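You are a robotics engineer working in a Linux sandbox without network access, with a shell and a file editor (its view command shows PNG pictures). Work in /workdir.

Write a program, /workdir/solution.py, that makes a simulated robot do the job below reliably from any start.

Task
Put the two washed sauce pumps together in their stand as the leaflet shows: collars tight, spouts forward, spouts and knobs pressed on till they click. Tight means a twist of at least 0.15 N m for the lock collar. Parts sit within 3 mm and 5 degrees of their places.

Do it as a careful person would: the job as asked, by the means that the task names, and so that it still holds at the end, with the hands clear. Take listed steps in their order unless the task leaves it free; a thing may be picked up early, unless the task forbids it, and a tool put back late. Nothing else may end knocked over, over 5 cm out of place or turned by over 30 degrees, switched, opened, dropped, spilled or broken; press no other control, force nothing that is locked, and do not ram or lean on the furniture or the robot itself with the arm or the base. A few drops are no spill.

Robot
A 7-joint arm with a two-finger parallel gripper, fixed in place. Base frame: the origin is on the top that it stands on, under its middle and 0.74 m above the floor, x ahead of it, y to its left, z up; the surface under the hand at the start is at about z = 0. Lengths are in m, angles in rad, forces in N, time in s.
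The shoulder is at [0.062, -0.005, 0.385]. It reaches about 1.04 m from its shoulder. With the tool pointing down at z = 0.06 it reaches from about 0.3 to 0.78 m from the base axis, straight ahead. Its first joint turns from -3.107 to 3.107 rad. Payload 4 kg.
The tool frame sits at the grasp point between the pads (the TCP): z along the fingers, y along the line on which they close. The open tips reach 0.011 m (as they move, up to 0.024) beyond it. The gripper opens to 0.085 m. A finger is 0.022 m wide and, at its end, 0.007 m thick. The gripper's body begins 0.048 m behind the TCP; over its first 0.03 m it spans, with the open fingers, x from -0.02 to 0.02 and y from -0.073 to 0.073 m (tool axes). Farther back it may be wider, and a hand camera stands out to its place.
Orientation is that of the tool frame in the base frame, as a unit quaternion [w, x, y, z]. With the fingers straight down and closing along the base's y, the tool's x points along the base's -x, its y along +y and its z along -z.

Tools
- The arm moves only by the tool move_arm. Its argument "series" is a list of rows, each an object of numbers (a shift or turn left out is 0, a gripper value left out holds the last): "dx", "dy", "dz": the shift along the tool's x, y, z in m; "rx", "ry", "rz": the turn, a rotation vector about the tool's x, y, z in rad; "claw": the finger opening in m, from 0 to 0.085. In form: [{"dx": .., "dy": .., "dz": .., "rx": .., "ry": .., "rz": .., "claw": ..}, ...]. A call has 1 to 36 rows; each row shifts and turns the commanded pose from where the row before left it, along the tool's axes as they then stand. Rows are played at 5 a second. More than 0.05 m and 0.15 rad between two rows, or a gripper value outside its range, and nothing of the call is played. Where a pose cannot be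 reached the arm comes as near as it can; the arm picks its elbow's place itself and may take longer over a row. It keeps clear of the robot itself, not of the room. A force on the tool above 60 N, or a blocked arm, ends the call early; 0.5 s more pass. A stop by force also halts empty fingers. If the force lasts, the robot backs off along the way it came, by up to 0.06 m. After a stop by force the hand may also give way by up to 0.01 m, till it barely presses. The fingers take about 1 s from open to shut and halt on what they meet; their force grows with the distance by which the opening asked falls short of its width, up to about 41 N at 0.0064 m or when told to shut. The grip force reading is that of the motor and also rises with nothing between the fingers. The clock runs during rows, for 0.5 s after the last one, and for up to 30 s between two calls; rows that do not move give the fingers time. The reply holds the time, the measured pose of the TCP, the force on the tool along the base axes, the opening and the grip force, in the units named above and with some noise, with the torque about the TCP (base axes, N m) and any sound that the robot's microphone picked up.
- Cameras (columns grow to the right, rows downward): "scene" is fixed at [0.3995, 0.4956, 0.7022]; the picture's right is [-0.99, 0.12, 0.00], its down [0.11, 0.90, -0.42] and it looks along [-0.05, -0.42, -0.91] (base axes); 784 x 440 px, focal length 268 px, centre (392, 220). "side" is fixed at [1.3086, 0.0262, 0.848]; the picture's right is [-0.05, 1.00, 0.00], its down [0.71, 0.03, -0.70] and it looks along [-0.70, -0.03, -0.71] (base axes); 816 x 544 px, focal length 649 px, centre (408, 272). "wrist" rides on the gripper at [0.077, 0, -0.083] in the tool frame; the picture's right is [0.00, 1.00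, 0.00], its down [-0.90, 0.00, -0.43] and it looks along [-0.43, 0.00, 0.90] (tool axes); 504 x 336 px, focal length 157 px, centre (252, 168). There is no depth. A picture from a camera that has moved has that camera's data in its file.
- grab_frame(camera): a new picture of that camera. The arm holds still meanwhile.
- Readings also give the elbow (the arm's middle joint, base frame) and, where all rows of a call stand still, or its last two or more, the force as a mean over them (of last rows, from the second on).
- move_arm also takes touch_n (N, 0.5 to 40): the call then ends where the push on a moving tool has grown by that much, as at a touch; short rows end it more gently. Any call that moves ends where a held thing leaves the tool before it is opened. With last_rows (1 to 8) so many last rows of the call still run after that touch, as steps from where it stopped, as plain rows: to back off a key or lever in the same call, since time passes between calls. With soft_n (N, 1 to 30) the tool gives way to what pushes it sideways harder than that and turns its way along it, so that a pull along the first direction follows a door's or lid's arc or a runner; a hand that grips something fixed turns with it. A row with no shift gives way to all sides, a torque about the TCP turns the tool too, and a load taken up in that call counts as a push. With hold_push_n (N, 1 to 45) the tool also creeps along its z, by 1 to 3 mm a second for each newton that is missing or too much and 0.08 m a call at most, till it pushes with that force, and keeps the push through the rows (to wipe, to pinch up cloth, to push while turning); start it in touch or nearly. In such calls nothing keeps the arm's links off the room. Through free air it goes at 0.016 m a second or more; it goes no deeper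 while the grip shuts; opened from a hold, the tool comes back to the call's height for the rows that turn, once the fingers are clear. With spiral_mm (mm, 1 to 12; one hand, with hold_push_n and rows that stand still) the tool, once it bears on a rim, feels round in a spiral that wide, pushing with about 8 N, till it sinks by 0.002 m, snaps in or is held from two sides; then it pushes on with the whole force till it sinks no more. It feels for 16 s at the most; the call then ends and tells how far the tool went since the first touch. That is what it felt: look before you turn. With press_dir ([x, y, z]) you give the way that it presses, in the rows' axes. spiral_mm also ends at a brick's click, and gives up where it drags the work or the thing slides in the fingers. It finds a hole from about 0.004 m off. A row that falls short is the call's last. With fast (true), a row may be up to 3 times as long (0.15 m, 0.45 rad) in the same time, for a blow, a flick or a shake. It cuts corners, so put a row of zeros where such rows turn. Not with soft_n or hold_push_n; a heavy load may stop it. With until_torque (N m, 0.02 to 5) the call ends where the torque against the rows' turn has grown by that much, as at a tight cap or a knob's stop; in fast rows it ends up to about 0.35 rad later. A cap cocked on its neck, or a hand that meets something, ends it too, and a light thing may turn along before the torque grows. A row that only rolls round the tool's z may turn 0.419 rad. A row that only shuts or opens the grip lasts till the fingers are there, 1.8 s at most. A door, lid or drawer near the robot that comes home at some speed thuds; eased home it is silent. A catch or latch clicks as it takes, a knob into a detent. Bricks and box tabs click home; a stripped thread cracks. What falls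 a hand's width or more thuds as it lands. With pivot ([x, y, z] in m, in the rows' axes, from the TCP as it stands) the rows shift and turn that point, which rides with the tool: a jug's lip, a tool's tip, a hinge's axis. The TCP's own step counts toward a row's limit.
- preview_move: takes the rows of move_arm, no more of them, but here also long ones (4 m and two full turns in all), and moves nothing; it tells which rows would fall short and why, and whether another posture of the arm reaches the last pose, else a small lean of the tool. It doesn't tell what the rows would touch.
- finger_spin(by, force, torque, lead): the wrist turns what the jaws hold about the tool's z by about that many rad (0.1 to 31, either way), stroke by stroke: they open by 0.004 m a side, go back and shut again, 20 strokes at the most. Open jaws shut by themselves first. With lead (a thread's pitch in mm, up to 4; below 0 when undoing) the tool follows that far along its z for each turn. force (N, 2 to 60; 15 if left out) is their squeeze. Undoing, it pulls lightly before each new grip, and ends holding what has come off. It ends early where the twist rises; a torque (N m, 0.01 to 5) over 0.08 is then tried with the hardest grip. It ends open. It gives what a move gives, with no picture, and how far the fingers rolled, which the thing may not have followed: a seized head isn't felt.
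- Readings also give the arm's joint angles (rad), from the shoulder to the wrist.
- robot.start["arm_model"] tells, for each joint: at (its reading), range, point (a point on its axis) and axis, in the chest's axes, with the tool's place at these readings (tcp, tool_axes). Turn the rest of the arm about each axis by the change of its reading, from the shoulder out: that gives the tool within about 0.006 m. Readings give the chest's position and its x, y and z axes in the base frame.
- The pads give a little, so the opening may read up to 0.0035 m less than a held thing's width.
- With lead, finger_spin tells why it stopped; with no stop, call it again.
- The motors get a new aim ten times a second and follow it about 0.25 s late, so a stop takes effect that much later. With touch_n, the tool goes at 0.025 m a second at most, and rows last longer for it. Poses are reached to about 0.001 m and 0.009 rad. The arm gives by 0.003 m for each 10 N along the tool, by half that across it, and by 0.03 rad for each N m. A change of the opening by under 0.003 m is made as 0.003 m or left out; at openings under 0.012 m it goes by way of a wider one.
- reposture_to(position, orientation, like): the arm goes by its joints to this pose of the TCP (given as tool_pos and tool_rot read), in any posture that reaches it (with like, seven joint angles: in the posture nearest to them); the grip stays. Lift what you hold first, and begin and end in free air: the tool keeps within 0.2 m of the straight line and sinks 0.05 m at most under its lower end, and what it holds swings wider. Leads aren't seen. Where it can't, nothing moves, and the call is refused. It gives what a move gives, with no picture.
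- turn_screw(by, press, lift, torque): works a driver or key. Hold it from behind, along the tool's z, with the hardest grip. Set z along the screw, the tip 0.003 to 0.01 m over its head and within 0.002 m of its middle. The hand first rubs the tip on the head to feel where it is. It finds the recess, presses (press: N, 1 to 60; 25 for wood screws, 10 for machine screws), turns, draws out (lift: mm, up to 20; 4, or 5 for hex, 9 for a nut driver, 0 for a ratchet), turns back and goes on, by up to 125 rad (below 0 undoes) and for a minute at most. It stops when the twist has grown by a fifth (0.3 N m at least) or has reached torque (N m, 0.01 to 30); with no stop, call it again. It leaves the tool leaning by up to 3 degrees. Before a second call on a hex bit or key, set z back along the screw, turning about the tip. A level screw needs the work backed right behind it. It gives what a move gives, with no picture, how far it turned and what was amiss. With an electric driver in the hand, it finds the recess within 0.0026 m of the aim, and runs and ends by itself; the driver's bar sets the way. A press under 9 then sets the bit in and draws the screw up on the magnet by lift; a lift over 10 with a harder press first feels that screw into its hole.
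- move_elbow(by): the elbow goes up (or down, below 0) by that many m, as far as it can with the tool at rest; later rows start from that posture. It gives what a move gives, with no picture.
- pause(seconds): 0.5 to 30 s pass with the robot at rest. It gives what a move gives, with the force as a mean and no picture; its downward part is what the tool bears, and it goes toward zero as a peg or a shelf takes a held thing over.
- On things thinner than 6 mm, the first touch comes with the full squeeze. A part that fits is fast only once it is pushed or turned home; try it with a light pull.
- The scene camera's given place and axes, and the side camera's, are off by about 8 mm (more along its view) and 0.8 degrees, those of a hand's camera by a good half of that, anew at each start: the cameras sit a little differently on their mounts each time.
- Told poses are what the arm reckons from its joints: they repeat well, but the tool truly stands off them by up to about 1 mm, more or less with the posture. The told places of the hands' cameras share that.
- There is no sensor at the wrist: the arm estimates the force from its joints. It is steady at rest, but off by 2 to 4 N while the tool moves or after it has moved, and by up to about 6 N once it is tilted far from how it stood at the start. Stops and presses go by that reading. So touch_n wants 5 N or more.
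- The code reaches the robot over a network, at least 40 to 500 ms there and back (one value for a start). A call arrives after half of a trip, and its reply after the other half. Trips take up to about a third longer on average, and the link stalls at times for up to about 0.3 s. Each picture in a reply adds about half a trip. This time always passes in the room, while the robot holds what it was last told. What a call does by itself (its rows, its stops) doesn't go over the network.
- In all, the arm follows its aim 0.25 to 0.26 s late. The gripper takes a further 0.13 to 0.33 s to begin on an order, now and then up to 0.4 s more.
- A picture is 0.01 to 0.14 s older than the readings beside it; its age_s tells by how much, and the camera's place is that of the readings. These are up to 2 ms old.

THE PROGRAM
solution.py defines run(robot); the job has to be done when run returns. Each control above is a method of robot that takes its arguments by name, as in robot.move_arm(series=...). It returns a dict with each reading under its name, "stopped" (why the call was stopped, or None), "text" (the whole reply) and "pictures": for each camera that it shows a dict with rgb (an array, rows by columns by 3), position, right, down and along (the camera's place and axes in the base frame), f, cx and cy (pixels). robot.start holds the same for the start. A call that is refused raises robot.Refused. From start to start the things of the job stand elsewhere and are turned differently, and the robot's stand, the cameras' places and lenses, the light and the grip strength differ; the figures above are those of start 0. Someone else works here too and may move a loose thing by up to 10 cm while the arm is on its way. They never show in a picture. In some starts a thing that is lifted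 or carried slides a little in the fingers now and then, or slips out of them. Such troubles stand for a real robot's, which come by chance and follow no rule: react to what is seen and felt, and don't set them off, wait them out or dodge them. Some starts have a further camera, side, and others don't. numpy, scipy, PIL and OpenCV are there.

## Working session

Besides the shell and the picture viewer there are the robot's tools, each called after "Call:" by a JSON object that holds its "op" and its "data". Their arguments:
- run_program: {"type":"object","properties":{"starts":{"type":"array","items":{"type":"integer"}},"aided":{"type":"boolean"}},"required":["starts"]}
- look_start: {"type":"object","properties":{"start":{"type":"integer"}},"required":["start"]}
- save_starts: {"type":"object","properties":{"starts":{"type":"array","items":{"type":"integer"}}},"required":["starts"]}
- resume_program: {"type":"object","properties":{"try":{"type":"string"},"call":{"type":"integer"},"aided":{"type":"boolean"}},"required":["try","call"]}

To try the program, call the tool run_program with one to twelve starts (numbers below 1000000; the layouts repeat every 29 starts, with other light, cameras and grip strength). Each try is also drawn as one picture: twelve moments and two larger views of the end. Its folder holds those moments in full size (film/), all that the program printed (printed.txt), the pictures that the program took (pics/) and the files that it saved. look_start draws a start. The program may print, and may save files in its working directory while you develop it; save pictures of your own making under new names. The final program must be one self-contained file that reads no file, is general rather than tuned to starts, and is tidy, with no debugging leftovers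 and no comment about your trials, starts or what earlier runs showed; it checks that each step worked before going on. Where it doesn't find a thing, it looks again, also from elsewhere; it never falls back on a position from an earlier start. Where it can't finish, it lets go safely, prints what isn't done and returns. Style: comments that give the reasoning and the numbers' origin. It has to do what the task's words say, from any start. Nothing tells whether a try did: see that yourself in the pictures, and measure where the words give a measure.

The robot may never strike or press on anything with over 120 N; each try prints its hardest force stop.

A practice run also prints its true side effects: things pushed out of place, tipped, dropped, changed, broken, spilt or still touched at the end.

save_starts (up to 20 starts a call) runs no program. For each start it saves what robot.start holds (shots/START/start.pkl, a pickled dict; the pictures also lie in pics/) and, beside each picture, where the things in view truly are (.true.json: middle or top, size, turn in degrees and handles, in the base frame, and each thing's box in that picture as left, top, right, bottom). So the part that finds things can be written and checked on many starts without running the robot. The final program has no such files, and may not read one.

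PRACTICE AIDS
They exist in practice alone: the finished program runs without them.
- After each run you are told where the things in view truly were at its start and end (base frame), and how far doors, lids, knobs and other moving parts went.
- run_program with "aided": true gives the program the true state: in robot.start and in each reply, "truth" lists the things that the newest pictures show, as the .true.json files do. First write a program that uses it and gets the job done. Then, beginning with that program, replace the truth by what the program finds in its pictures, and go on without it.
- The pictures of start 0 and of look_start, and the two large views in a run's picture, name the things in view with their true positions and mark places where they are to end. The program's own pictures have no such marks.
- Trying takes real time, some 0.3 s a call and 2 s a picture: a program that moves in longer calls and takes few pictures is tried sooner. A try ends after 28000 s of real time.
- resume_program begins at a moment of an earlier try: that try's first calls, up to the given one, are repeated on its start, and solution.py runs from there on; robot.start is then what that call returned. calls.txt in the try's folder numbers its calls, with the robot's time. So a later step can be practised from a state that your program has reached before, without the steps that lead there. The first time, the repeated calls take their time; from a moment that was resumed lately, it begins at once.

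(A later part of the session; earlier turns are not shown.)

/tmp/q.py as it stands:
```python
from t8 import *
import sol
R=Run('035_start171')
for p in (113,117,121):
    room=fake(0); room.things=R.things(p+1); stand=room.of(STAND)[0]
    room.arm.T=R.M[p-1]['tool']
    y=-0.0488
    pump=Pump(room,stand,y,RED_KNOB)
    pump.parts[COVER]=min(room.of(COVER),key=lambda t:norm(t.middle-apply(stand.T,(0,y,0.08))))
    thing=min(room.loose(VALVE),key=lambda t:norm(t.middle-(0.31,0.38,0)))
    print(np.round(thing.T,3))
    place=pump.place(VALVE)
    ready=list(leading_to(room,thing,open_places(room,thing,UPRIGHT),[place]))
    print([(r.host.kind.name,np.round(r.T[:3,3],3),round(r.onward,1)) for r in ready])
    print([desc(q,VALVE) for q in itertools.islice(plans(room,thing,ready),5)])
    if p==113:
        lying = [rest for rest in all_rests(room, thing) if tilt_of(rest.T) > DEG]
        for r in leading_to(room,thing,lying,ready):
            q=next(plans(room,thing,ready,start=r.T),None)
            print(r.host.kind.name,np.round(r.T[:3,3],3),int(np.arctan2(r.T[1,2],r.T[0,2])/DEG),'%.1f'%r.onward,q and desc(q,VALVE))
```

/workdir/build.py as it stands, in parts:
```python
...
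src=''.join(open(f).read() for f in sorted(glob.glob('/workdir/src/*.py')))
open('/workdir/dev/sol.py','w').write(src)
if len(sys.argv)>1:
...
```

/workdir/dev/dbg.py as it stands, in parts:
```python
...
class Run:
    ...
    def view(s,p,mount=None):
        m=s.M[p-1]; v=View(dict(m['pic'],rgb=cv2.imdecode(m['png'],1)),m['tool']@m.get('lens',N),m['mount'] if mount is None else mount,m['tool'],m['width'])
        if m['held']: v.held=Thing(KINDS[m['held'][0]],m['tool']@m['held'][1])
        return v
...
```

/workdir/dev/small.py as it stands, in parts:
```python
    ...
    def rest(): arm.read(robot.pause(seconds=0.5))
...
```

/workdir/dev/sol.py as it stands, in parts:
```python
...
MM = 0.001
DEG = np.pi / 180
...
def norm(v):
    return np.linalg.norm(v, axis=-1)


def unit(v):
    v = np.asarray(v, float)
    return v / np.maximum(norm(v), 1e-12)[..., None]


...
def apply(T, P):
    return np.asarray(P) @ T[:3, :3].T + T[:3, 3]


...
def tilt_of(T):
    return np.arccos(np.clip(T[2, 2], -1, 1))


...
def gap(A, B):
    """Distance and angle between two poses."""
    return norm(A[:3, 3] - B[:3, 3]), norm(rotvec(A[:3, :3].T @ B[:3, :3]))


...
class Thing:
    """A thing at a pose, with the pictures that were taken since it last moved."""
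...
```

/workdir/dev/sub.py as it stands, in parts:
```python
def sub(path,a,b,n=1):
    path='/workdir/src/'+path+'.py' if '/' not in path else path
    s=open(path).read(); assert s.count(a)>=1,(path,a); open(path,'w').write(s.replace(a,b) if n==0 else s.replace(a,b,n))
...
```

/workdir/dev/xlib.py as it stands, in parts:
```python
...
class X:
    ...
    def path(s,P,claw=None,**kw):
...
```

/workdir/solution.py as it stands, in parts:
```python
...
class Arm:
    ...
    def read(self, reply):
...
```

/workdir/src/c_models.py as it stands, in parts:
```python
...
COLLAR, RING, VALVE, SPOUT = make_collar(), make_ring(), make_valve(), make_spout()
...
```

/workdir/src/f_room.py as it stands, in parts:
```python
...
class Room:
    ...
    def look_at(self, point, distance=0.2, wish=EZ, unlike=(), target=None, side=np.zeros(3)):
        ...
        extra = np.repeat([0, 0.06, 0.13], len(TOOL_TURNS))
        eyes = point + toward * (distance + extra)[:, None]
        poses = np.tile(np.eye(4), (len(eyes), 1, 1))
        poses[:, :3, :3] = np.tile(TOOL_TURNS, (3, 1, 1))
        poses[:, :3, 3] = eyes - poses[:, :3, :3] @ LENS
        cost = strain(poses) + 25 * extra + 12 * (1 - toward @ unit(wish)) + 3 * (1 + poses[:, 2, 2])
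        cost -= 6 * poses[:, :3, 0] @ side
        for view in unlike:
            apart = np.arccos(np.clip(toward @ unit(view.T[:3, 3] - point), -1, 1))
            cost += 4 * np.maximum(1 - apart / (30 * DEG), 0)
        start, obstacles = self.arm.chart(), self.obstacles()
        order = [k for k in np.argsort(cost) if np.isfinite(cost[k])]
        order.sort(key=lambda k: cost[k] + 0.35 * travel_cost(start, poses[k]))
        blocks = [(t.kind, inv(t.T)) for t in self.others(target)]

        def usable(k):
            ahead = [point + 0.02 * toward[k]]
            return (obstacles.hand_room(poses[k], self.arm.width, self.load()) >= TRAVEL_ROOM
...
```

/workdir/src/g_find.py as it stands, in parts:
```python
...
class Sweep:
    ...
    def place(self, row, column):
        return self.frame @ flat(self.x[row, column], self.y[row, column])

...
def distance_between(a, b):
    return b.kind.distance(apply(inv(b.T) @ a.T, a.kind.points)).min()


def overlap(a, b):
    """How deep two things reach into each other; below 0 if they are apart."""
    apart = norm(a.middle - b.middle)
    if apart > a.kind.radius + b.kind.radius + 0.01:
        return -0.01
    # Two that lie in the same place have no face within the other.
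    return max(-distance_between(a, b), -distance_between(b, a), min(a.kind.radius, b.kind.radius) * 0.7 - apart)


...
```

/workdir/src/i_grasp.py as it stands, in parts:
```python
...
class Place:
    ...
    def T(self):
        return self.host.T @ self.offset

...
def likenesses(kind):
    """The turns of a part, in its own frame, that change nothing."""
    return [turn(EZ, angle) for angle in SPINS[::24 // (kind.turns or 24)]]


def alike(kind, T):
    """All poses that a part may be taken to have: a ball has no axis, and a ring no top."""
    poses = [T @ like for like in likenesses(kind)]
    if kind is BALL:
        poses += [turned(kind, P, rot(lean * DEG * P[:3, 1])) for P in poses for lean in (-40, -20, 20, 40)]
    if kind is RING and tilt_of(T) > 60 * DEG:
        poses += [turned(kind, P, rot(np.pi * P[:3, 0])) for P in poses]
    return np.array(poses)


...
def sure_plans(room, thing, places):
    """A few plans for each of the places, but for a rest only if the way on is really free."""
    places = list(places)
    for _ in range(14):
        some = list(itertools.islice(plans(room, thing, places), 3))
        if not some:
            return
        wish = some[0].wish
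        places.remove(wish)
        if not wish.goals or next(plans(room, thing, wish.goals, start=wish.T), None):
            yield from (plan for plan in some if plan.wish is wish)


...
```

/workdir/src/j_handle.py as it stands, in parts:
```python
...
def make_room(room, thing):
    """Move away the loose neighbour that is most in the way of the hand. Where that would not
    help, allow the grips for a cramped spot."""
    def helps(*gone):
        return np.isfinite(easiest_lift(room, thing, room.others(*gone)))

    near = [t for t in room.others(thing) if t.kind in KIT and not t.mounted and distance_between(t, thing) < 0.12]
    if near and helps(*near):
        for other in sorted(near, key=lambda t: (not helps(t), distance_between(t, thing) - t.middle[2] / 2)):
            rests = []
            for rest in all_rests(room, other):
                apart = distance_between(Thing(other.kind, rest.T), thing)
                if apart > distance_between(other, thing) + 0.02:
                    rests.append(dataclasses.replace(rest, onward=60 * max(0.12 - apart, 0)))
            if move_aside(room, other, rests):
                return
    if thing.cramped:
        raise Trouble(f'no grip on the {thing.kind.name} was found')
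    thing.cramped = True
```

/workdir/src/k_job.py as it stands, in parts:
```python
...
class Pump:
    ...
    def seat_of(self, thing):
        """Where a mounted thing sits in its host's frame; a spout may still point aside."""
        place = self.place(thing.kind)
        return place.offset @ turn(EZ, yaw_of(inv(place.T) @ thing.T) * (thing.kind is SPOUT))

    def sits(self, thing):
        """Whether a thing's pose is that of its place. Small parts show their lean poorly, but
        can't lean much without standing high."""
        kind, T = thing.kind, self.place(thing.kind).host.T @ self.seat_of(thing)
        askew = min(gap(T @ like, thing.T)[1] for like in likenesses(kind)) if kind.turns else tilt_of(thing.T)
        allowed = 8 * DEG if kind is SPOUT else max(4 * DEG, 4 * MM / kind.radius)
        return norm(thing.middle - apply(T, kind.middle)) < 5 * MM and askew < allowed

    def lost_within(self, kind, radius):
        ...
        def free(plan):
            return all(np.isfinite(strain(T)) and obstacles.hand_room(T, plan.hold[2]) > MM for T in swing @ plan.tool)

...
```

```bash
cd /workdir && cat > /tmp/e.py <<'E'
import sys; sys.path.insert(0,'/workdir/dev')
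from sub import *
sub('src/i_grasp.py','''def alike(kind, T):''','''def apart(thing, T):
    """How far a thing's middle is from where a pose would put it, and by what angle it is off."""
    return (norm(thing.middle - apply(T, thing.kind.middle)),
            min(gap(T @ like, thing.T)[1] for like in likenesses(thing.kind)))


def alike(kind, T):''')
sub('src/i_grasp.py','''    """A few plans for each of the places, but for a rest only if the way on is really free."""
    places = list(places)
''','''    """A few plans for each of the places, but for a rest only if the way on is really free.
    Nothing is gained by setting a thing down much as it lies already."""
    places = [place for place in places
              if not place.goals or np.any(np.array(apart(thing, place.T)) > (0.04, 14 * DEG))]
''')
sub('src/k_job.py','''        kind, T = thing.kind, self.place(thing.kind).host.T @ self.seat_of(thing)
        askew = min(gap(T @ like, thing.T)[1] for like in likenesses(kind)) if kind.turns else tilt_of(thing.T)
        allowed = 8 * DEG if kind is SPOUT else max(4 * DEG, 4 * MM / kind.radius)
        return norm(thing.middle - apply(T, kind.middle)) < 5 * MM and askew < allowed
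''','''        kind = thing.kind
        distance, angle = apart(thing, self.place(kind).host.T @ self.seat_of(thing))
        allowed = 8 * DEG if kind is SPOUT else max(4 * DEG, 4 * MM / kind.radius)
        return distance < 5 * MM and (angle if kind.turns else tilt_of(thing.T)) < allowed
''')
sub('src/g_find.py','''    apart = norm(a.middle - b.middle)
    if apart > a.kind.radius + b.kind.radius + 0.01:''','''    span = norm(a.middle - b.middle)
    if span > a.kind.radius + b.kind.radius + 0.01:''')
sub('src/g_find.py','''* 0.7 - apart)''','''* 0.7 - span)''')
sub('src/f_room.py','''            apart = np.arccos(np.clip(toward @ unit(view.T[:3, 3] - point), -1, 1))
            cost += 4 * np.maximum(1 - apart / (30 * DEG), 0)''','''            angle = np.arccos(np.clip(toward @ unit(view.T[:3, 3] - point), -1, 1))
            cost += 4 * np.maximum(1 - angle / (30 * DEG), 0)''')
sub('src/j_handle.py','''                apart = distance_between(Thing(other.kind, rest.T), thing)
                if apart > distance_between(other, thing) + 0.02:
                    rests.append(dataclasses.replace(rest, onward=60 * max(0.12 - apart, 0)))''','''                clear = distance_between(Thing(other.kind, rest.T), thing)
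                if clear > distance_between(other, thing) + 0.02:
                    rests.append(dataclasses.replace(rest, onward=60 * max(0.12 - clear, 0)))''')
E
python3 /tmp/e.py && grep -n "apart" src/*.py | grep -v '#\|"""' ; cat build.py; cat src/c_models.py
```

```text
src/i_grasp.py:47:def apart(thing, T):
src/i_grasp.py:282:              if not place.goals or np.any(np.array(apart(thing, place.T)) > (0.04, 14 * DEG))]
src/k_job.py:87:        distance, angle = apart(thing, self.place(kind).host.T @ self.seat_of(thing))
import glob,sys
src=''.join(open(f).read() for f in sorted(glob.glob('/workdir/src/*.py')))
open('/workdir/dev/sol.py','w').write(src)
if len(sys.argv)>1:
    open('/workdir/solution.py','w').write(src if sys.argv[1]=='final' else "import sys\nsys.path.insert(0,'/workdir/dev')\n"+src+open('/workdir/dev/'+sys.argv[1]+'.py').read())


# ---------------------------------------------------------------------------
# The things of the job. All sizes are in mm and were measured in close pictures.
# A part's frame has z up and x forward as it is mounted, and its foot at z = 0.
# ---------------------------------------------------------------------------

UPRIGHT, ON_SIDE, UPSIDE_DOWN = (0, 0, -1), (1, 0, 0), (0, 0, 1)
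# Heights over the table: of a mat, and of the plate of a cover that sits on its jar.
MAT_TOP, PLATE_TOP = 8 * MM, 119.7 * MM


class Kind(Shape):
    """A shape with what is needed to find and to hold it.

    turns: how many turns about z look alike (0 for a round thing).
    rests: the directions, in its frame, that may point down when it lies loose.
    falls: further such directions, that come about only by a fall.
    twins: half turns (about these axes) after which it has much the same outline.
    holds: where the pads may sit, as (from, to, width, closing way or None, cost):
           a line between two faces, or the axis of a round section.
    """

    def __init__(self, name, step, turns=1, rests=(UPRIGHT,), falls=(), twins=(), colour=None):
        super().__init__(step)
        self.name, self.turns, self.twins, self.colour = name, turns, twins, colour
        self.rests, self.falls = [unit(d) for d in rests], [unit(d) for d in falls]
        self.holds = []

    def hold(self, a, b, width, closing=None, cost=0.0):
        self.holds.append((np.array(a) * MM, np.array(b) * MM, width * MM, closing, cost))

    def finish(self, step=4):
        self.points = self.cloud(step)
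        self.middle = (self.points.min(0) + self.points.max(0)) / 2
        self.radius = norm(self.points - self.middle).max()
        return self


def make_jar():
    k = Kind('jar', 4, 2, falls=(ON_SIDE, (0, 1, 0), UPSIDE_DOWN))
    k.frame(-53.7, 53.7, -28.7, 28.7, 108, shade=-1, corner=4)
    k.frame(-51, 51, -26, 26, 108, shade=1, corner=3)
    k.frame(-54, 54, -29, 29, 0, corner=4)
    k.box(-54, 54, -29, 29, 0, 3)
    for s in (-1, 1):
        k.box(*sorted((51 * s, 54 * s)), -29, 29, 0, 108)
        k.box(-54, 54, *sorted((26 * s, 29 * s)), 0, 108)
        for y in (-29, 29):
            k.line((54 * s, y, 4), (54 * s, y, 104))
        k.hold((38 * s, 0, 84), (38 * s, 0, 108), 58, EY, 1.5)
        k.hold((52.5 * s, 0, 84), (52.5 * s, 0, 108), 3, EX, 3.0)
        k.hold((0, 27.5 * s, 84), (0, 27.5 * s, 108), 3, EY, 3.0)
    k.hold((0, 0, 84), (0, 0, 108), 58, EY)
    return k.finish()


def make_cover():
    # Toppled, it rests on an edge of its plate and on the foot of its cylinder or riser.
    k = Kind('cover', 4, 1, (UPRIGHT, (0, 1, -0.16), (0, -1, -0.16)),
             ((-1, 0, -0.25), (1, 0, -0.2), (0.16, 0, 1)), (EZ,))
    k.frame(-55.7, 55.7, -30.7, 30.7, 93.7)
    k.frame(-55.7, 55.7, -30.7, 30.7, 90.6)
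    k.box(-55.7, 55.7, -30.7, 30.7, 90.6, 93.7)
    k.frame(-49, 49, -23.6, 23.6, 81, corner=6)
    k.box(-49, 49, -23.6, 23.6, 81, 90.6)
    # Under the plate hang the cylinder and the riser, joined at their feet.
    for x, r, foot in ((-17, 16, 0), (33, 5.75, 2)):
        k.rod((x, 0, foot), (x, 0, 81), r)
        k.outline((x, 0, foot), (x, 0, 81), r, sort=POLISHED)
    k.circle((-17, 0, 0), 16)
    k.box(0, 32, -5.5, 5.5, 1.5, 12)
    for y, z in itertools.product((-5.5, 5.5), (1.5, 12)):
        k.line((0, y, z), (28, y, z))
    k.step = 2.5
    k.drum(-17, 16.2, 93.7, 110.2)
    k.circle((-17, 0, 110.2), 13.3)
    k.drum(32, 10.7, 93.7, 102.7)
    k.circle((32, 0, 102.7), 8)
    # The plate's edges fix its heading in the fingers; the round neck does not.
    k.hold((-16, 0, 92), (6, 0, 92), 62, EY)
    k.hold((-17, 0, 94), (-17, 0, 110), 32.8, None, 1.5)
    k.hold((-17, 0, 50), (-17, 0, 76), 32.5, None, 3.0)
    # Lying in a tight spot, it can still be pinched across plate and lip, between neck and nipple.
    for s in (-1, 1):
        k.hold((10, 10 * s, 87.3), (10, 24 * s, 87.3), 12.7, EZ, 5.0)
    return k.finish()


def make_ball():
    k = Kind('ball', 2, 0, colour='blue')
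    k.sphere((0, 0, 8.5), 8.5)
    # Three drums stand for the sphere, and keep within its outline.
    for r, h in ((8, 2.8), (6, 6), (3, 8)):
        k.rod((0, 0, 8.5 - h), (0, 0, 8.5 + h), r)
    k.hold((0, 0, 7), (0, 0, 10), 17)
    return k.finish(3)


def make_plunger():
    k = Kind('plunger', 2.5, 0, falls=(ON_SIDE,))
    k.drum(0, 12.25, 0, 5)
    k.rod((0, 0, 5), (0, 0, 57), 10)
    k.drum(0, 12.25, 57, 69)
    k.drum(0, 5.9, 69, 129, (False, True))
    k.drum(0, 3.75, 129, 137, (False, True))
    k.hold((0, 0, 104), (0, 0, 129), 12)
    k.hold((0, 0, 72), (0, 0, 94), 12, None, 1.0)
    return k.finish()


def make_collar():
    k = Kind('collar', 2.5, 0, falls=(ON_SIDE, UPSIDE_DOWN), twins=(EY,), colour='black')
    k.drum(0, 21.5, 0, 18)
    k.circle((0, 0, 18), 7.7)
    k.circle((0, 0, 0), 17.5)
    k.hold((0, 0, 2), (0, 0, 18), 43)
    k.hold((-20, 0, 9), (20, 0, 9), 18, EZ, 2.0)
    return k.finish()


def make_ring():
    k = Kind('ring', 2, 0, (UPRIGHT, ON_SIDE))
    k.drum(0, 11.85, 0, 16)
    for z in (0, 16):
        k.circle((0, 0, z), 6.85, shade=1)
    k.hold((0, 0, 1), (0, 0, 16), 24)
    k.hold((-11, 0, 8), (11, 0, 8), 16, EZ, 2.0)
    return k.finish(3)


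def make_knob(colour):
    k = Kind(colour + ' knob', 2.5, 0, falls=(UPSIDE_DOWN, (1, 0, -0.33)), colour=colour)
    k.drum(0, 14, 0, 12, (True, False))
    k.drum(0, 18, 12, 22)
    k.rod((0, 0, 22), (0, 0, 26), 13)
    k.hold((0, 0, 12), (0, 0, 23), 36)
    return k.finish()


def make_valve():
    k = Kind('valve', 1.5, 0, (UPRIGHT, ON_SIDE), twins=(EX,), colour='orange')
    k.drum(0, 6.95, 0, 16, (True, False))
    k.outline((0, 0, 16), (0, 0, 22), 6.95, 3.2)
    k.circle((0, 0, 22), 3.2)
    k.rod((0, 0, 16), (0, 0, 22), 3.2)
    k.hold((0, 0, 5), (0, 0, 16), 13.9)
    k.hold((-3, 0, 11), (3, 0, 11), 22, EZ, 2.0)
    return k.finish(3)


def make_spout():
    # It can't stand; it lies on the cup's shoulder and on the tube.
    k = Kind('spout', 2, 1, ((0, 1, 0.326), (0, -1, 0.326)))
    k.drum(0, 15, 0, 26.9)
    k.circle((0, 0, 0), 12.4)
    k.outline((0, 0, 26.9), (0, 0, 33), 15, 6.4)
    k.rod((0, 0, 26.9), (0, 0, 30), 10)
    tube = [(0, 0, 33), (0, 0, 47), (3, 0, 53.3), (9.5, 0, 56), (45, 0, 56), (51.5, 0, 53.3), (58, 0, 41)]
    for a, b in zip(tube, tube[1:]):
        k.outline(a, b, 5.5, sort=POLISHED)
        k.rod(a, b, 5.5)
    k.weight = np.array([16, 0, 43]) * MM
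    # Flat pads on the tube's bend fix its heading; on the cup they do not.
    k.hold((2, 0, 36), (2, 0, 59), 10.8, EY)
    k.hold((0, 0, 3), (0, 0, 26), 30, None, 3.0)
    k.hold((0, 0, 34), (0, 0, 47), 10.8, EX, 4.0)
    for down in k.rests:
        k.hold((12, 0, 56), (32, 0, 56), 10.8, unit(np.cross(down, EX)), 4.0)
    return k.finish(3)


BAY_PITCH = 97.6


def make_stand():
    k = Kind('stand', 4, 2)
    k.box(-61, 61, -85, 85, 0, 8)
    for y in (-BAY_PITCH / 2, BAY_PITCH / 2):
        k.frame(-57.9, 57.9, y - 33.3, y + 33.3, 47.7, shade=1, corner=3)
        k.frame(-62.2, 62.2, y - 36.7, y + 36.7, 47.7, shade=-1, corner=3)
        for s in (-1, 1):
            k.box(*sorted((58 * s, 62 * s)), y - 36.5, y + 36.5, 8, 47.7)
            k.box(-62, 62, *sorted((y + 33.5 * s, y + 36.5 * s)), 8, 47.7)
    return k.finish(5)


PLUNGER_HOLDERS = ((-105.5, -83), (-105.5, -23.5))
SPOUT_PEGS = ((-123.6, 34.2), (-123.6, 88.4))
MAT_HALF = np.array([149, 109]) * MM


def make_mat(name):
    k = Kind(name, 5, 1, colour='green')
    k.frame(-149.5, 149.5, -109.5, 109.5, 7.5, shade=1, corner=6)
    k.box(-149.5, 149.5, -109.5, 109.5, 0, 7.5)
    if name == 'jar mat':
        for y in (-55.5, 55.5):
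            k.box(-111, -28, y - 21, y + 21, 8, 41)
    else:
        for x, y in PLUNGER_HOLDERS:
            k.rod((x, y, 8), (x, y, 35), 17)
        for x, y in SPOUT_PEGS:
            k.rod((x, y, 8), (x, y, 21), 10.6)
        for y in (-77, -25):
            k.rod((116, y, 8), (116, y, 11), 7.5)
    return k.finish(6)


def make_blue_mat():
    """The nearest thing of the job next door: a mat with eight jets and caps standing on it."""
    k = Kind('blue mat', 5, 1, colour='blue')
    k.frame(-124, 124, -62, 62, 6, shade=1, corner=3)
    k.box(-124, 124, -62, 62, 0, 6)
    for x, y in itertools.product((-93, -31, 31, 93), (-31, 31)):
        k.rod((x, y, 6), (x, y, 35), 14 if x == -93 else 11)
    return k.finish(6)


def make_surroundings():
    """What the hand keeps out of at both ends of the bench, in the stand's frame: the rest of
    the job next door with its leaflet, and the trolley with its tumblers."""
    k = Kind('surroundings', 6)
    k.box(-320, -40, -900, -630, 0, 120)
    k.box(-520, -320, -900, -620, 0, 280)
    k.box(-500, 60, 620, 900, 0, 200)
    return k.finish(25)


def make_leaflet():
    """The board in its own plane: x goes down along it to its foot, z out of its print."""
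    k = Kind('leaflet', 6)
    k.frame(-298, 0, -210, 210, 0)
    k.box(-298, 0, -210, 210, -4, 0)
    return k.finish(8)


def make_pedestal():
    """The robot's own foot, plate, column and camera post, in the base frame."""
    k = Kind('pedestal', 6)
    k.rod((0, 0, 0), (0, 0, 68), 112)
    k.box(-110, 122, -134, 221, 68, 102)
    k.rod((60, 0, 102), (60, 0, 440), 58)
    k.rod((-55, 190, 102), (-55, 190, 700), 45)
    return k.finish(9)


JAR, COVER, BALL, PLUNGER = make_jar(), make_cover(), make_ball(), make_plunger()
COLLAR, RING, VALVE, SPOUT = make_collar(), make_ring(), make_valve(), make_spout()
RED_KNOB, YELLOW_KNOB = make_knob('red'), make_knob('yellow')
STAND, LEAFLET, PEDESTAL = make_stand(), make_leaflet(), make_pedestal()
JAR_MAT, PARTS_MAT = make_mat('jar mat'), make_mat('parts mat')
BLUE_MAT, SURROUNDINGS = make_blue_mat(), make_surroundings()
SEATS = {PLUNGER: PLUNGER_HOLDERS, SPOUT: SPOUT_PEGS}
# The parts of the set, those first that are the hardest to mistake.
KIT = {RED_KNOB: 1, YELLOW_KNOB: 1, BALL: 2, VALVE: 2, COVER: 2, JAR: 2, COLLAR: 2, PLUNGER: 2,
       SPOUT: 2, RING: 2}


def tip_reach(width):
    """How far the tips stand beyond the TCP: each finger swings on a link of 57.5 mm."""
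    return np.sqrt((57.5 * MM) ** 2 - (width / 2 - 5.5 * MM) ** 2) - 33 * MM


def make_pads():
    """The edges of the wide open fingers' pads that the hand's camera sees, in the tool frame.
    A pad is a grey block with round corners, faced with 1.3 mm of black rubber."""
    k, tip = Kind('pads', 2), tip_reach(85 * MM) / MM
    for s in (-1, 1):
        face, block, back = 42.5 * s, 43.8 * s, 49.8 * s
        k.line((6, face, tip), (-6, face, tip), -s * EY)
        k.line((-11, face, tip - 6), (-11, face, tip - 35), -s * EY)
        k.line((10.1, block, tip - 2.1), (10.1, back - s, tip - 2.1), EZ)
        k.line((11, block, tip - 5), (11, block, tip - 35), s * EY)
        k.line((11, back, tip - 14), (11, back, tip - 35), -s * EY)
        k.line((11, block + s, tip - 37.3), (11, back - s, tip - 37.3), EZ)
    k.middle = np.zeros(3)
    return k


PADS = make_pads()


@functools.lru_cache(maxsize=None)
def hand(width_mm):
    """The gripper and the wrist in the tool frame. All but the fingers has 3 mm to spare."""
    k, h, tip = Shape(), width_mm / 2, tip_reach(width_mm * MM) / MM
    for s in (-1, 1):
        k.box(-11, 11, *sorted((s * h, s * (h + 7))), tip - 38, tip)
        k.box(-11, 11, *sorted((s * (h + 6), s * (h + 13))), tip - 45, tip - 5)
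        k.box(-16, 16, *sorted((s * (h + 10), s * (h + 25))), tip - 50, tip - 27)
        k.box(-20, 20, *sorted((s * (h + 4), s * (h + 39))), -70, tip - 36)
    wide = max(69, h + 37)
    k.box(-23, 23, -wide, wide, -98, -44)
    k.rod((0, 0, -92), (0, 0, -200), 47)
    k.rod((0, 0, -200), (0, 0, -360), 58)
    k.box(-61, -30, -25, 25, -122, -79)
    k.box(40, 81, -49, 49, -175, -129)
    # The camera's own housing comes last: it blocks, but it hides nothing from the camera.
    k.box(30, 101, -16, 16, -130, -79)
    k.corners = k.cloud(40)
    k.seen = Shape()
    k.seen.boxes = k.boxes[:9]
    return k
```

```bash
cd /workdir && cat src/d_vision.py
```

```text
# ---------------------------------------------------------------------------
# Pictures, and fitting the shapes to the edges in them.
# ---------------------------------------------------------------------------

class Thing:
    """A thing at a pose, with the pictures that were taken since it last moved."""

    def __init__(self, kind, T, views=()):
        self.kind, self.T, self.views = kind, T, list(views)
        # Whether it is in its place, rests level, and lies where no ordinary grip gets at it.
        self.mounted = self.level = self.cramped = False
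        self.failures = 0

    @property
    def middle(self):
        return apply(self.T, self.kind.middle)


# Hue ranges in degrees. Shade turns orange towards red, so the two overlap a little.
HUES = {'red': (-20, 9), 'orange': (7, 34), 'yellow': (36, 64), 'green': (100, 175),
        'blue': (200, 250)}


def balanced(image):
    """Take out the colour cast: most of what is bright and pale (table, floor, leaflet) is grey."""
    pixels = image[::4, ::4].reshape(-1, 3)
    light = pixels.max(1)
    pale = pixels[(light > np.percentile(light, 50)) & (pixels.min(1) > 0.6 * light)]
    if len(pale) < 50:
        return image
    grey = np.median(pale, 0)
    return np.minimum(image * (grey.mean() / grey), 255)


def told_pose(picture):
    u, _, v = np.linalg.svd(np.array([picture[k] for k in ('right', 'down', 'along')]).T)
    return pose(picture['position'], u @ v)


class View:
    """A picture. mount is the camera's offset from its told pose, shared by its pictures."""

    def __init__(self, picture, told, mount, tool=None, width=None):
        self.f = picture['f']
        self.centre = np.array([picture['cx'], picture['cy']]) - 0.5
        self.told, self.mount = told, mount
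        self.tool, self.width, self.held = tool, width, None
        self.image = balanced(cv2.GaussianBlur(np.asarray(picture['rgb'], np.float32), (0, 0), 0.6))
        self.size = np.array(self.image.shape[1::-1])
        self.masks = {}

    @property
    def T(self):
        return self.told @ pose(self.mount[:3], rot(self.mount[3:]))

    def project(self, P):
        C = apply(inv(self.T), P)
        return self.centre + self.f * C[..., :2] / np.maximum(C[..., 2:], 1e-3)

    def at(self, image, pixels):
        pixels = np.asarray(pixels, np.float32)
        return cv2.remap(image, pixels[..., 0], pixels[..., 1], cv2.INTER_CUBIC,
                         borderMode=cv2.BORDER_REPLICATE)

    def shows(self, P, others=()):
        """Which points lie in the picture, hidden neither by the hand nor by these things."""
        eye, pixels = self.T[:3, 3], self.project(P)
        shown = ((pixels > 4) & (pixels < self.size - 5)).all(1)
        # A mat counts as thinner than it is, lest it hide the foot of what stands on it.
        blocks = [(t.kind, t.T, -3 * MM if t.kind.colour == 'green' else -0.3 * MM) for t in others]
        if self.tool is not None:
            blocks.append((hand(round(self.width / MM)).seen, self.tool, 1.2 * MM))
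        for shape, T, grow in blocks:
            if shown.any():
                back = inv(T)
                shown[shown] = ~shape.hides(apply(back, P[shown]), apply(back, eye), grow)
        return shown

    def mask(self, colour):
        """1 where a pixel has that colour, 0 where not."""
        if colour not in self.masks:
            hue, strength, light = cv2.split(cv2.cvtColor(self.image, cv2.COLOR_RGB2HSV))
            if colour == 'black':
                found = (light < 0.52 * np.percentile(light, 85)) & (strength < 0.4)
            else:
                low, high = HUES[colour]
                found = ((hue - low) % 360 < high - low) & (light > 25)
                found &= strength > (0.28 if colour == 'green' else 0.42)
            self.masks[colour] = found.astype(np.float32)
        return self.masks[colour]

    def blueness(self):
        """The picture with all that is not blue made one even grey."""
        red, green, blue = cv2.split(self.image)
        return np.dstack([100 + 120 * np.maximum(blue - np.maximum(red, green), 0) / (blue + 20)] * 3)

    def clear(self):
        """1 where the picture shows the room, 0 where it shows the hand or what that holds."""
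        if 'clear' not in self.masks:
            mask = np.ones(self.size[::-1], np.float32)
            solids = []
            if self.tool is not None:
                for box in hand(round(self.width / MM)).seen.boxes:
                    corners = list(itertools.product(*box.reshape(2, 3).T))
                    solids.append(apply(self.tool, corners))
            if self.held is not None:
                solids.append(apply(self.held.T, self.held.kind.points))
            for solid in solids:
                hull = cv2.convexHull(self.project(solid).clip(-9999, 9999).astype(np.int32))
                cv2.fillConvexPoly(mask, hull, 0)
            self.masks['clear'] = cv2.erode(mask, np.ones((7, 7)), borderValue=0)
        return self.masks['clear']


class Trace:
    """The edges of one thing that one picture should show."""

    def __init__(self, thing, view, others):
        self.thing, self.view = thing, view
        # In the shade the blue ball is as dark as a mat, and any edge near it would draw its fit.
        self.image = view.blueness if thing.kind is BALL else view.image
        eye = view.T[:3, 3]
        local_eye = apply(inv(thing.T), eye)
        P = thing.kind.edges(local_eye, thing.T[2, :3])[0]
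        index = np.flatnonzero(~thing.kind.hides(P, local_eye))
        self.whole = len(index)
        sight = thing.middle - eye
        near = []
        for other in itertools.chain(others, [view.held] if view.held else []):
            along = np.clip((other.middle - eye) @ sight / (sight @ sight), 0, 1)
            if (other is not thing and norm(eye + along * sight - other.middle)
                    < other.kind.radius + thing.kind.radius):
                near.append(other)
        self.index = index[view.shows(apply(thing.T, P[index]), near)]

    def locate(self):
        """Bring the samples to the thing's present pose; gives their weights."""
        view, T = self.view, self.thing.T
        P, tangent, shade = (a[self.index] for a in
                             self.thing.kind.edges(apply(inv(T), view.T[:3, 3]), T[2, :3]))
        self.points = apply(T, P)
        self.pixels = view.project(self.points)
        along = view.project(apply(T, P + MM * unit(tangent))) - self.pixels
        self.normals = unit(along)[:, ::-1] * (1, -1)
        lit = view.project(apply(T, P + MM * shade)) - self.pixels
        self.signs = np.sign(np.sum(lit * self.normals, 1))
        # Samples less than 3 px apart tell much the same, and share their weight.
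        return np.minimum(norm(along) * self.thing.kind.step / 3, 1)

    def slopes(self, reach):
        """The picture's contrast across each edge, at offsets of half a pixel."""
        offsets = np.arange(-reach - 1, reach + 1.01, 0.5)
        lines = self.view.at(self.image, self.pixels[:, None] + offsets[:, None] * self.normals[:, None])
        # A lens blurs the light, not the grey values: in these, what is dark looks too small.
        level = lines.mean((1, 2), keepdims=True) + 10
        lines = level * (np.maximum(lines, 0) / level) ** 2.2 / 2.2
        change = lines[:, 2:] - lines[:, :-2]
        return offsets[1:-1], norm(change) * (self.signs[:, None] * change.sum(2) >= 0)

    def equations(self, reach):
        """Offsets to the edges found within reach px, weights, and their derivatives
        by the thing's motion about its middle and by the camera's mount."""
        weight = self.locate()
        offsets, slope = self.slopes(reach)
        inner = slope[:, 1:-1]
        peak = (inner >= slope[:, :-2]) & (inner > slope[:, 2:])
        appeal = peak * np.sqrt(inner) * np.exp(-(offsets[1:-1] / reach) ** 2)
        best, rows = appeal.argmax(1) + 1, np.arange(len(slope))
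        before, top, after = (slope[rows, best + k] for k in (-1, 0, 1))
        offset = offsets[best] + 0.25 * (before - after) / np.minimum(before - 2 * top + after, -1e-6)
        # Grain makes slopes of up to about 4 grey levels; from about 12 on an edge is plain.
        weight = weight * (appeal.max(1) > 0) * top ** 2 / (top ** 2 + 12 ** 2)
        weight = weight / (1 + (offset / (0.4 * reach)) ** 2)
        # The samples of one picture share much of their error: they are worth 20 at the most.
        weight = weight / (1 + weight.sum() / 20) / EDGE_NOISE ** 2
        camera = self.view.T
        C = apply(inv(camera), self.points)
        depth = np.maximum(C[:, 2:], 0.01)
        pull = np.c_[self.normals, -np.sum(self.normals * C[:, :2] / depth, 1)] * self.view.f / depth
        world = pull @ camera[:3, :3].T
        by_thing = np.c_[world, np.cross(self.points - self.thing.middle, world)]
        return offset, weight, by_thing, -np.c_[pull, np.cross(C, pull)]

    def support(self):
        """For each sample its weight, and how well an edge runs right there (up to 1)."""
        weight = self.locate()
        offsets, slope = self.slopes(3)
        on = slope[:, np.abs(offsets) < 0.6].max(1)
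        off = slope[:, np.abs(offsets) > 1.4]
        step = 0.5 * self.normals[:, ::-1] * (1, -1)
        ends = self.view.at(self.image, self.pixels[:, None] + np.stack([step, -step], 1))
        lengthwise = norm(ends[:, 0] - ends[:, 1])
        # Grain and clutter change as much along the line as across; a shadow is no sharper
        # on the line than beside it.
        beside = np.minimum(off[:, :4].min(1), off[:, 4:].min(1))
        edge = np.maximum(on - 1.5 * lengthwise - beside, 0)
        return weight, edge / (edge + 0.25 * on + 4)


# An edge is placed to about this many px, counting what the simple shapes leave out.
EDGE_NOISE = 0.6
COARSE, FINE = (5, 4, 3, 2, 2, 1.5), (3, 2, 1.5, 1.5)


def spread(shift, lift, lean, heading):
    """Standard deviations of a pose, from mm and degrees."""
    return np.array([shift * MM, shift * MM, lift * MM, lean * DEG, lean * DEG, heading * DEG])


def traces(thing, views, others):
    found = (Trace(thing, view, others) for view in views)
    return [trace for trace in found if len(trace.index) > 5]


def nudge(thing, step):
    middle = thing.middle
    thing.T = pose(middle + step[:3], rot(step[3:])) @ pose(-middle) @ thing.T


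def fit(thing, views, others, doubt, reaches=FINE, axes=np.eye(3)):
    """Move a thing onto its edges. doubt tells how far off it may be, along these axes."""
    both = np.kron(np.eye(2), axes)
    prior = both @ np.diag(doubt ** -2.0) @ both.T
    moved = np.zeros(6)
    for k, reach in enumerate(reaches):
        if k % 2 == 0:
            seen = traces(thing, views, others)
        normal, right = prior.copy(), -prior @ moved
        for trace in seen:
            offset, weight, J, _ = trace.equations(reach)
            normal += J.T @ (J * weight[:, None])
            right += J.T @ (weight * offset)
        step = np.linalg.solve(normal, right)
        moved += step
        nudge(thing, step)


def support(thing, views, others):
    """How well the pictures bear out a thing's edges (0 to 1), and the share that is in sight."""
    seen = traces(thing, views, others)
    if not seen:
        return 0.0, 0.0
    weight, good = np.hstack([trace.support() for trace in seen])
    # A few samples prove little, so three blank ones are counted in.
    return weight @ good / (weight.sum() + 3), max(len(t.index) / t.whole for t in seen)


def flank_support(thing, views, others):
    """The same for the less plain of its two flanks."""
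    sums = np.zeros((2, 2))
    for trace in traces(thing, views, others):
        weight, good = trace.support()
        for side in (0, 1):
            on = (trace.index - len(thing.kind.fixed)) // len(thing.kind.rounds) == side
            sums[side] += weight[on] @ good[on], weight[on].sum()
    return (sums[:, 0] / (sums[:, 1] + 0.5)).min()


def paint(thing, views, others, colour):
    """The share of a thing's face that has a colour."""
    found = []
    for view in views:
        P = thing.kind.points
        P = P[~thing.kind.hides(P, apply(inv(thing.T), view.T[:3, 3]))]
        # Drawn in a little, as the colours blend at the outline.
        P = apply(thing.T, thing.kind.middle + 0.75 * (P - thing.kind.middle))
        P = P[view.shows(P, [t for t in others if t is not thing])]
        if len(P):
            found.append(view.at(view.mask(colour), view.project(P)[None])[0])
    return float(np.hstack(found).mean()) if found else 0.0


def pads_in(views):
    """The pads in the median of these pictures, in which the room behind them evens out."""
    view = copy.copy(views[0])
    view.image = np.median([view.image for view in views], 0)
    view.told, view.tool = inv(view.tool) @ view.told, None
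    return Trace(Thing(PADS, np.eye(4)), view, [])


def find_pads(views):
    """Shift the camera's mount to where the pads fall best onto their edges, to about 1 mm."""
    pads = pads_in(views)
    pads.locate()
    view, step = pads.view, pads.signs[:, None] * pads.normals
    shifts = np.mgrid[-12:13, -12:13, -18:19:2].reshape(3, -1).T * MM
    C = apply(inv(view.T), pads.points) - shifts[:, None]
    pixels, grey = view.centre + view.f * C[..., :2] / C[..., 2:], view.image.mean(2)
    contrast = view.at(grey, pixels + step) - view.at(grey, pixels - step)
    view.mount[:3] += shifts[np.sqrt(np.maximum(contrast, 0)).sum(1).argmax()]


def calibrate(mount, things, others, reaches):
    """Fit the hand camera's mount together with things that stand level at known heights. They
    tell where it looks; the wide open fingers in the same pictures tell best where it sits."""
    # The mount is told to about 4 mm and half a degree, and the tool's height to a millimetre.
    own = np.diag(np.repeat([4 * MM, 0.5 * DEG], 3) ** -2.0)
    each = np.diag(spread(20, 1, 0.05, 10) ** -2.0)
    pads = pads_in(things[0].views)
    for reach in reaches:
        # The pads count ten times: they are in every picture, and the arm's errors don't move them.
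        offset, weight, _, K = pads.equations(min(reach, 3))
        normal = own + 10 * K.T @ (K * weight[:, None])
        right, parts = 10 * K.T @ (weight * offset) - own @ mount, []
        for thing in things:
            A, B, b = each.copy(), np.zeros((6, 6)), np.zeros(6)
            for trace in traces(thing, thing.views, others):
                offset, weight, J, K = trace.equations(reach)
                A += J.T @ (J * weight[:, None])
                B += J.T @ (K * weight[:, None])
                b += J.T @ (weight * offset)
                normal += K.T @ (K * weight[:, None])
                right += K.T @ (weight * offset)
            normal -= B.T @ np.linalg.solve(A, B)
            right -= B.T @ np.linalg.solve(A, b)
            parts.append((A, B, b))
        step = np.linalg.solve(normal, right)
        mount += step
        for thing, (A, B, b) in zip(things, parts):
            nudge(thing, np.linalg.solve(A, b - B @ step) * (1, 1, 0, 0, 0, 1))
```

```bash
cd /workdir && python3 build.py trace && python3 -c "import ast;ast.parse(open('solution.py').read())" && dev/py /tmp/q.py | tail -3
```

```text
 [ 0.     0.     0.     1.   ]]
[('parts mat', array([0.35 , 0.237, 0.008]), np.float64(5.0)), ('jar mat', array([ 0.795, -0.106,  0.008]), np.float64(5.4)), ('stand', array([ 0.463, -0.117,  0.   ]), np.float64(6.0))]
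['6.6 h0 60/30 g11/6', '7.3 h0 60/30 g11/6']
```

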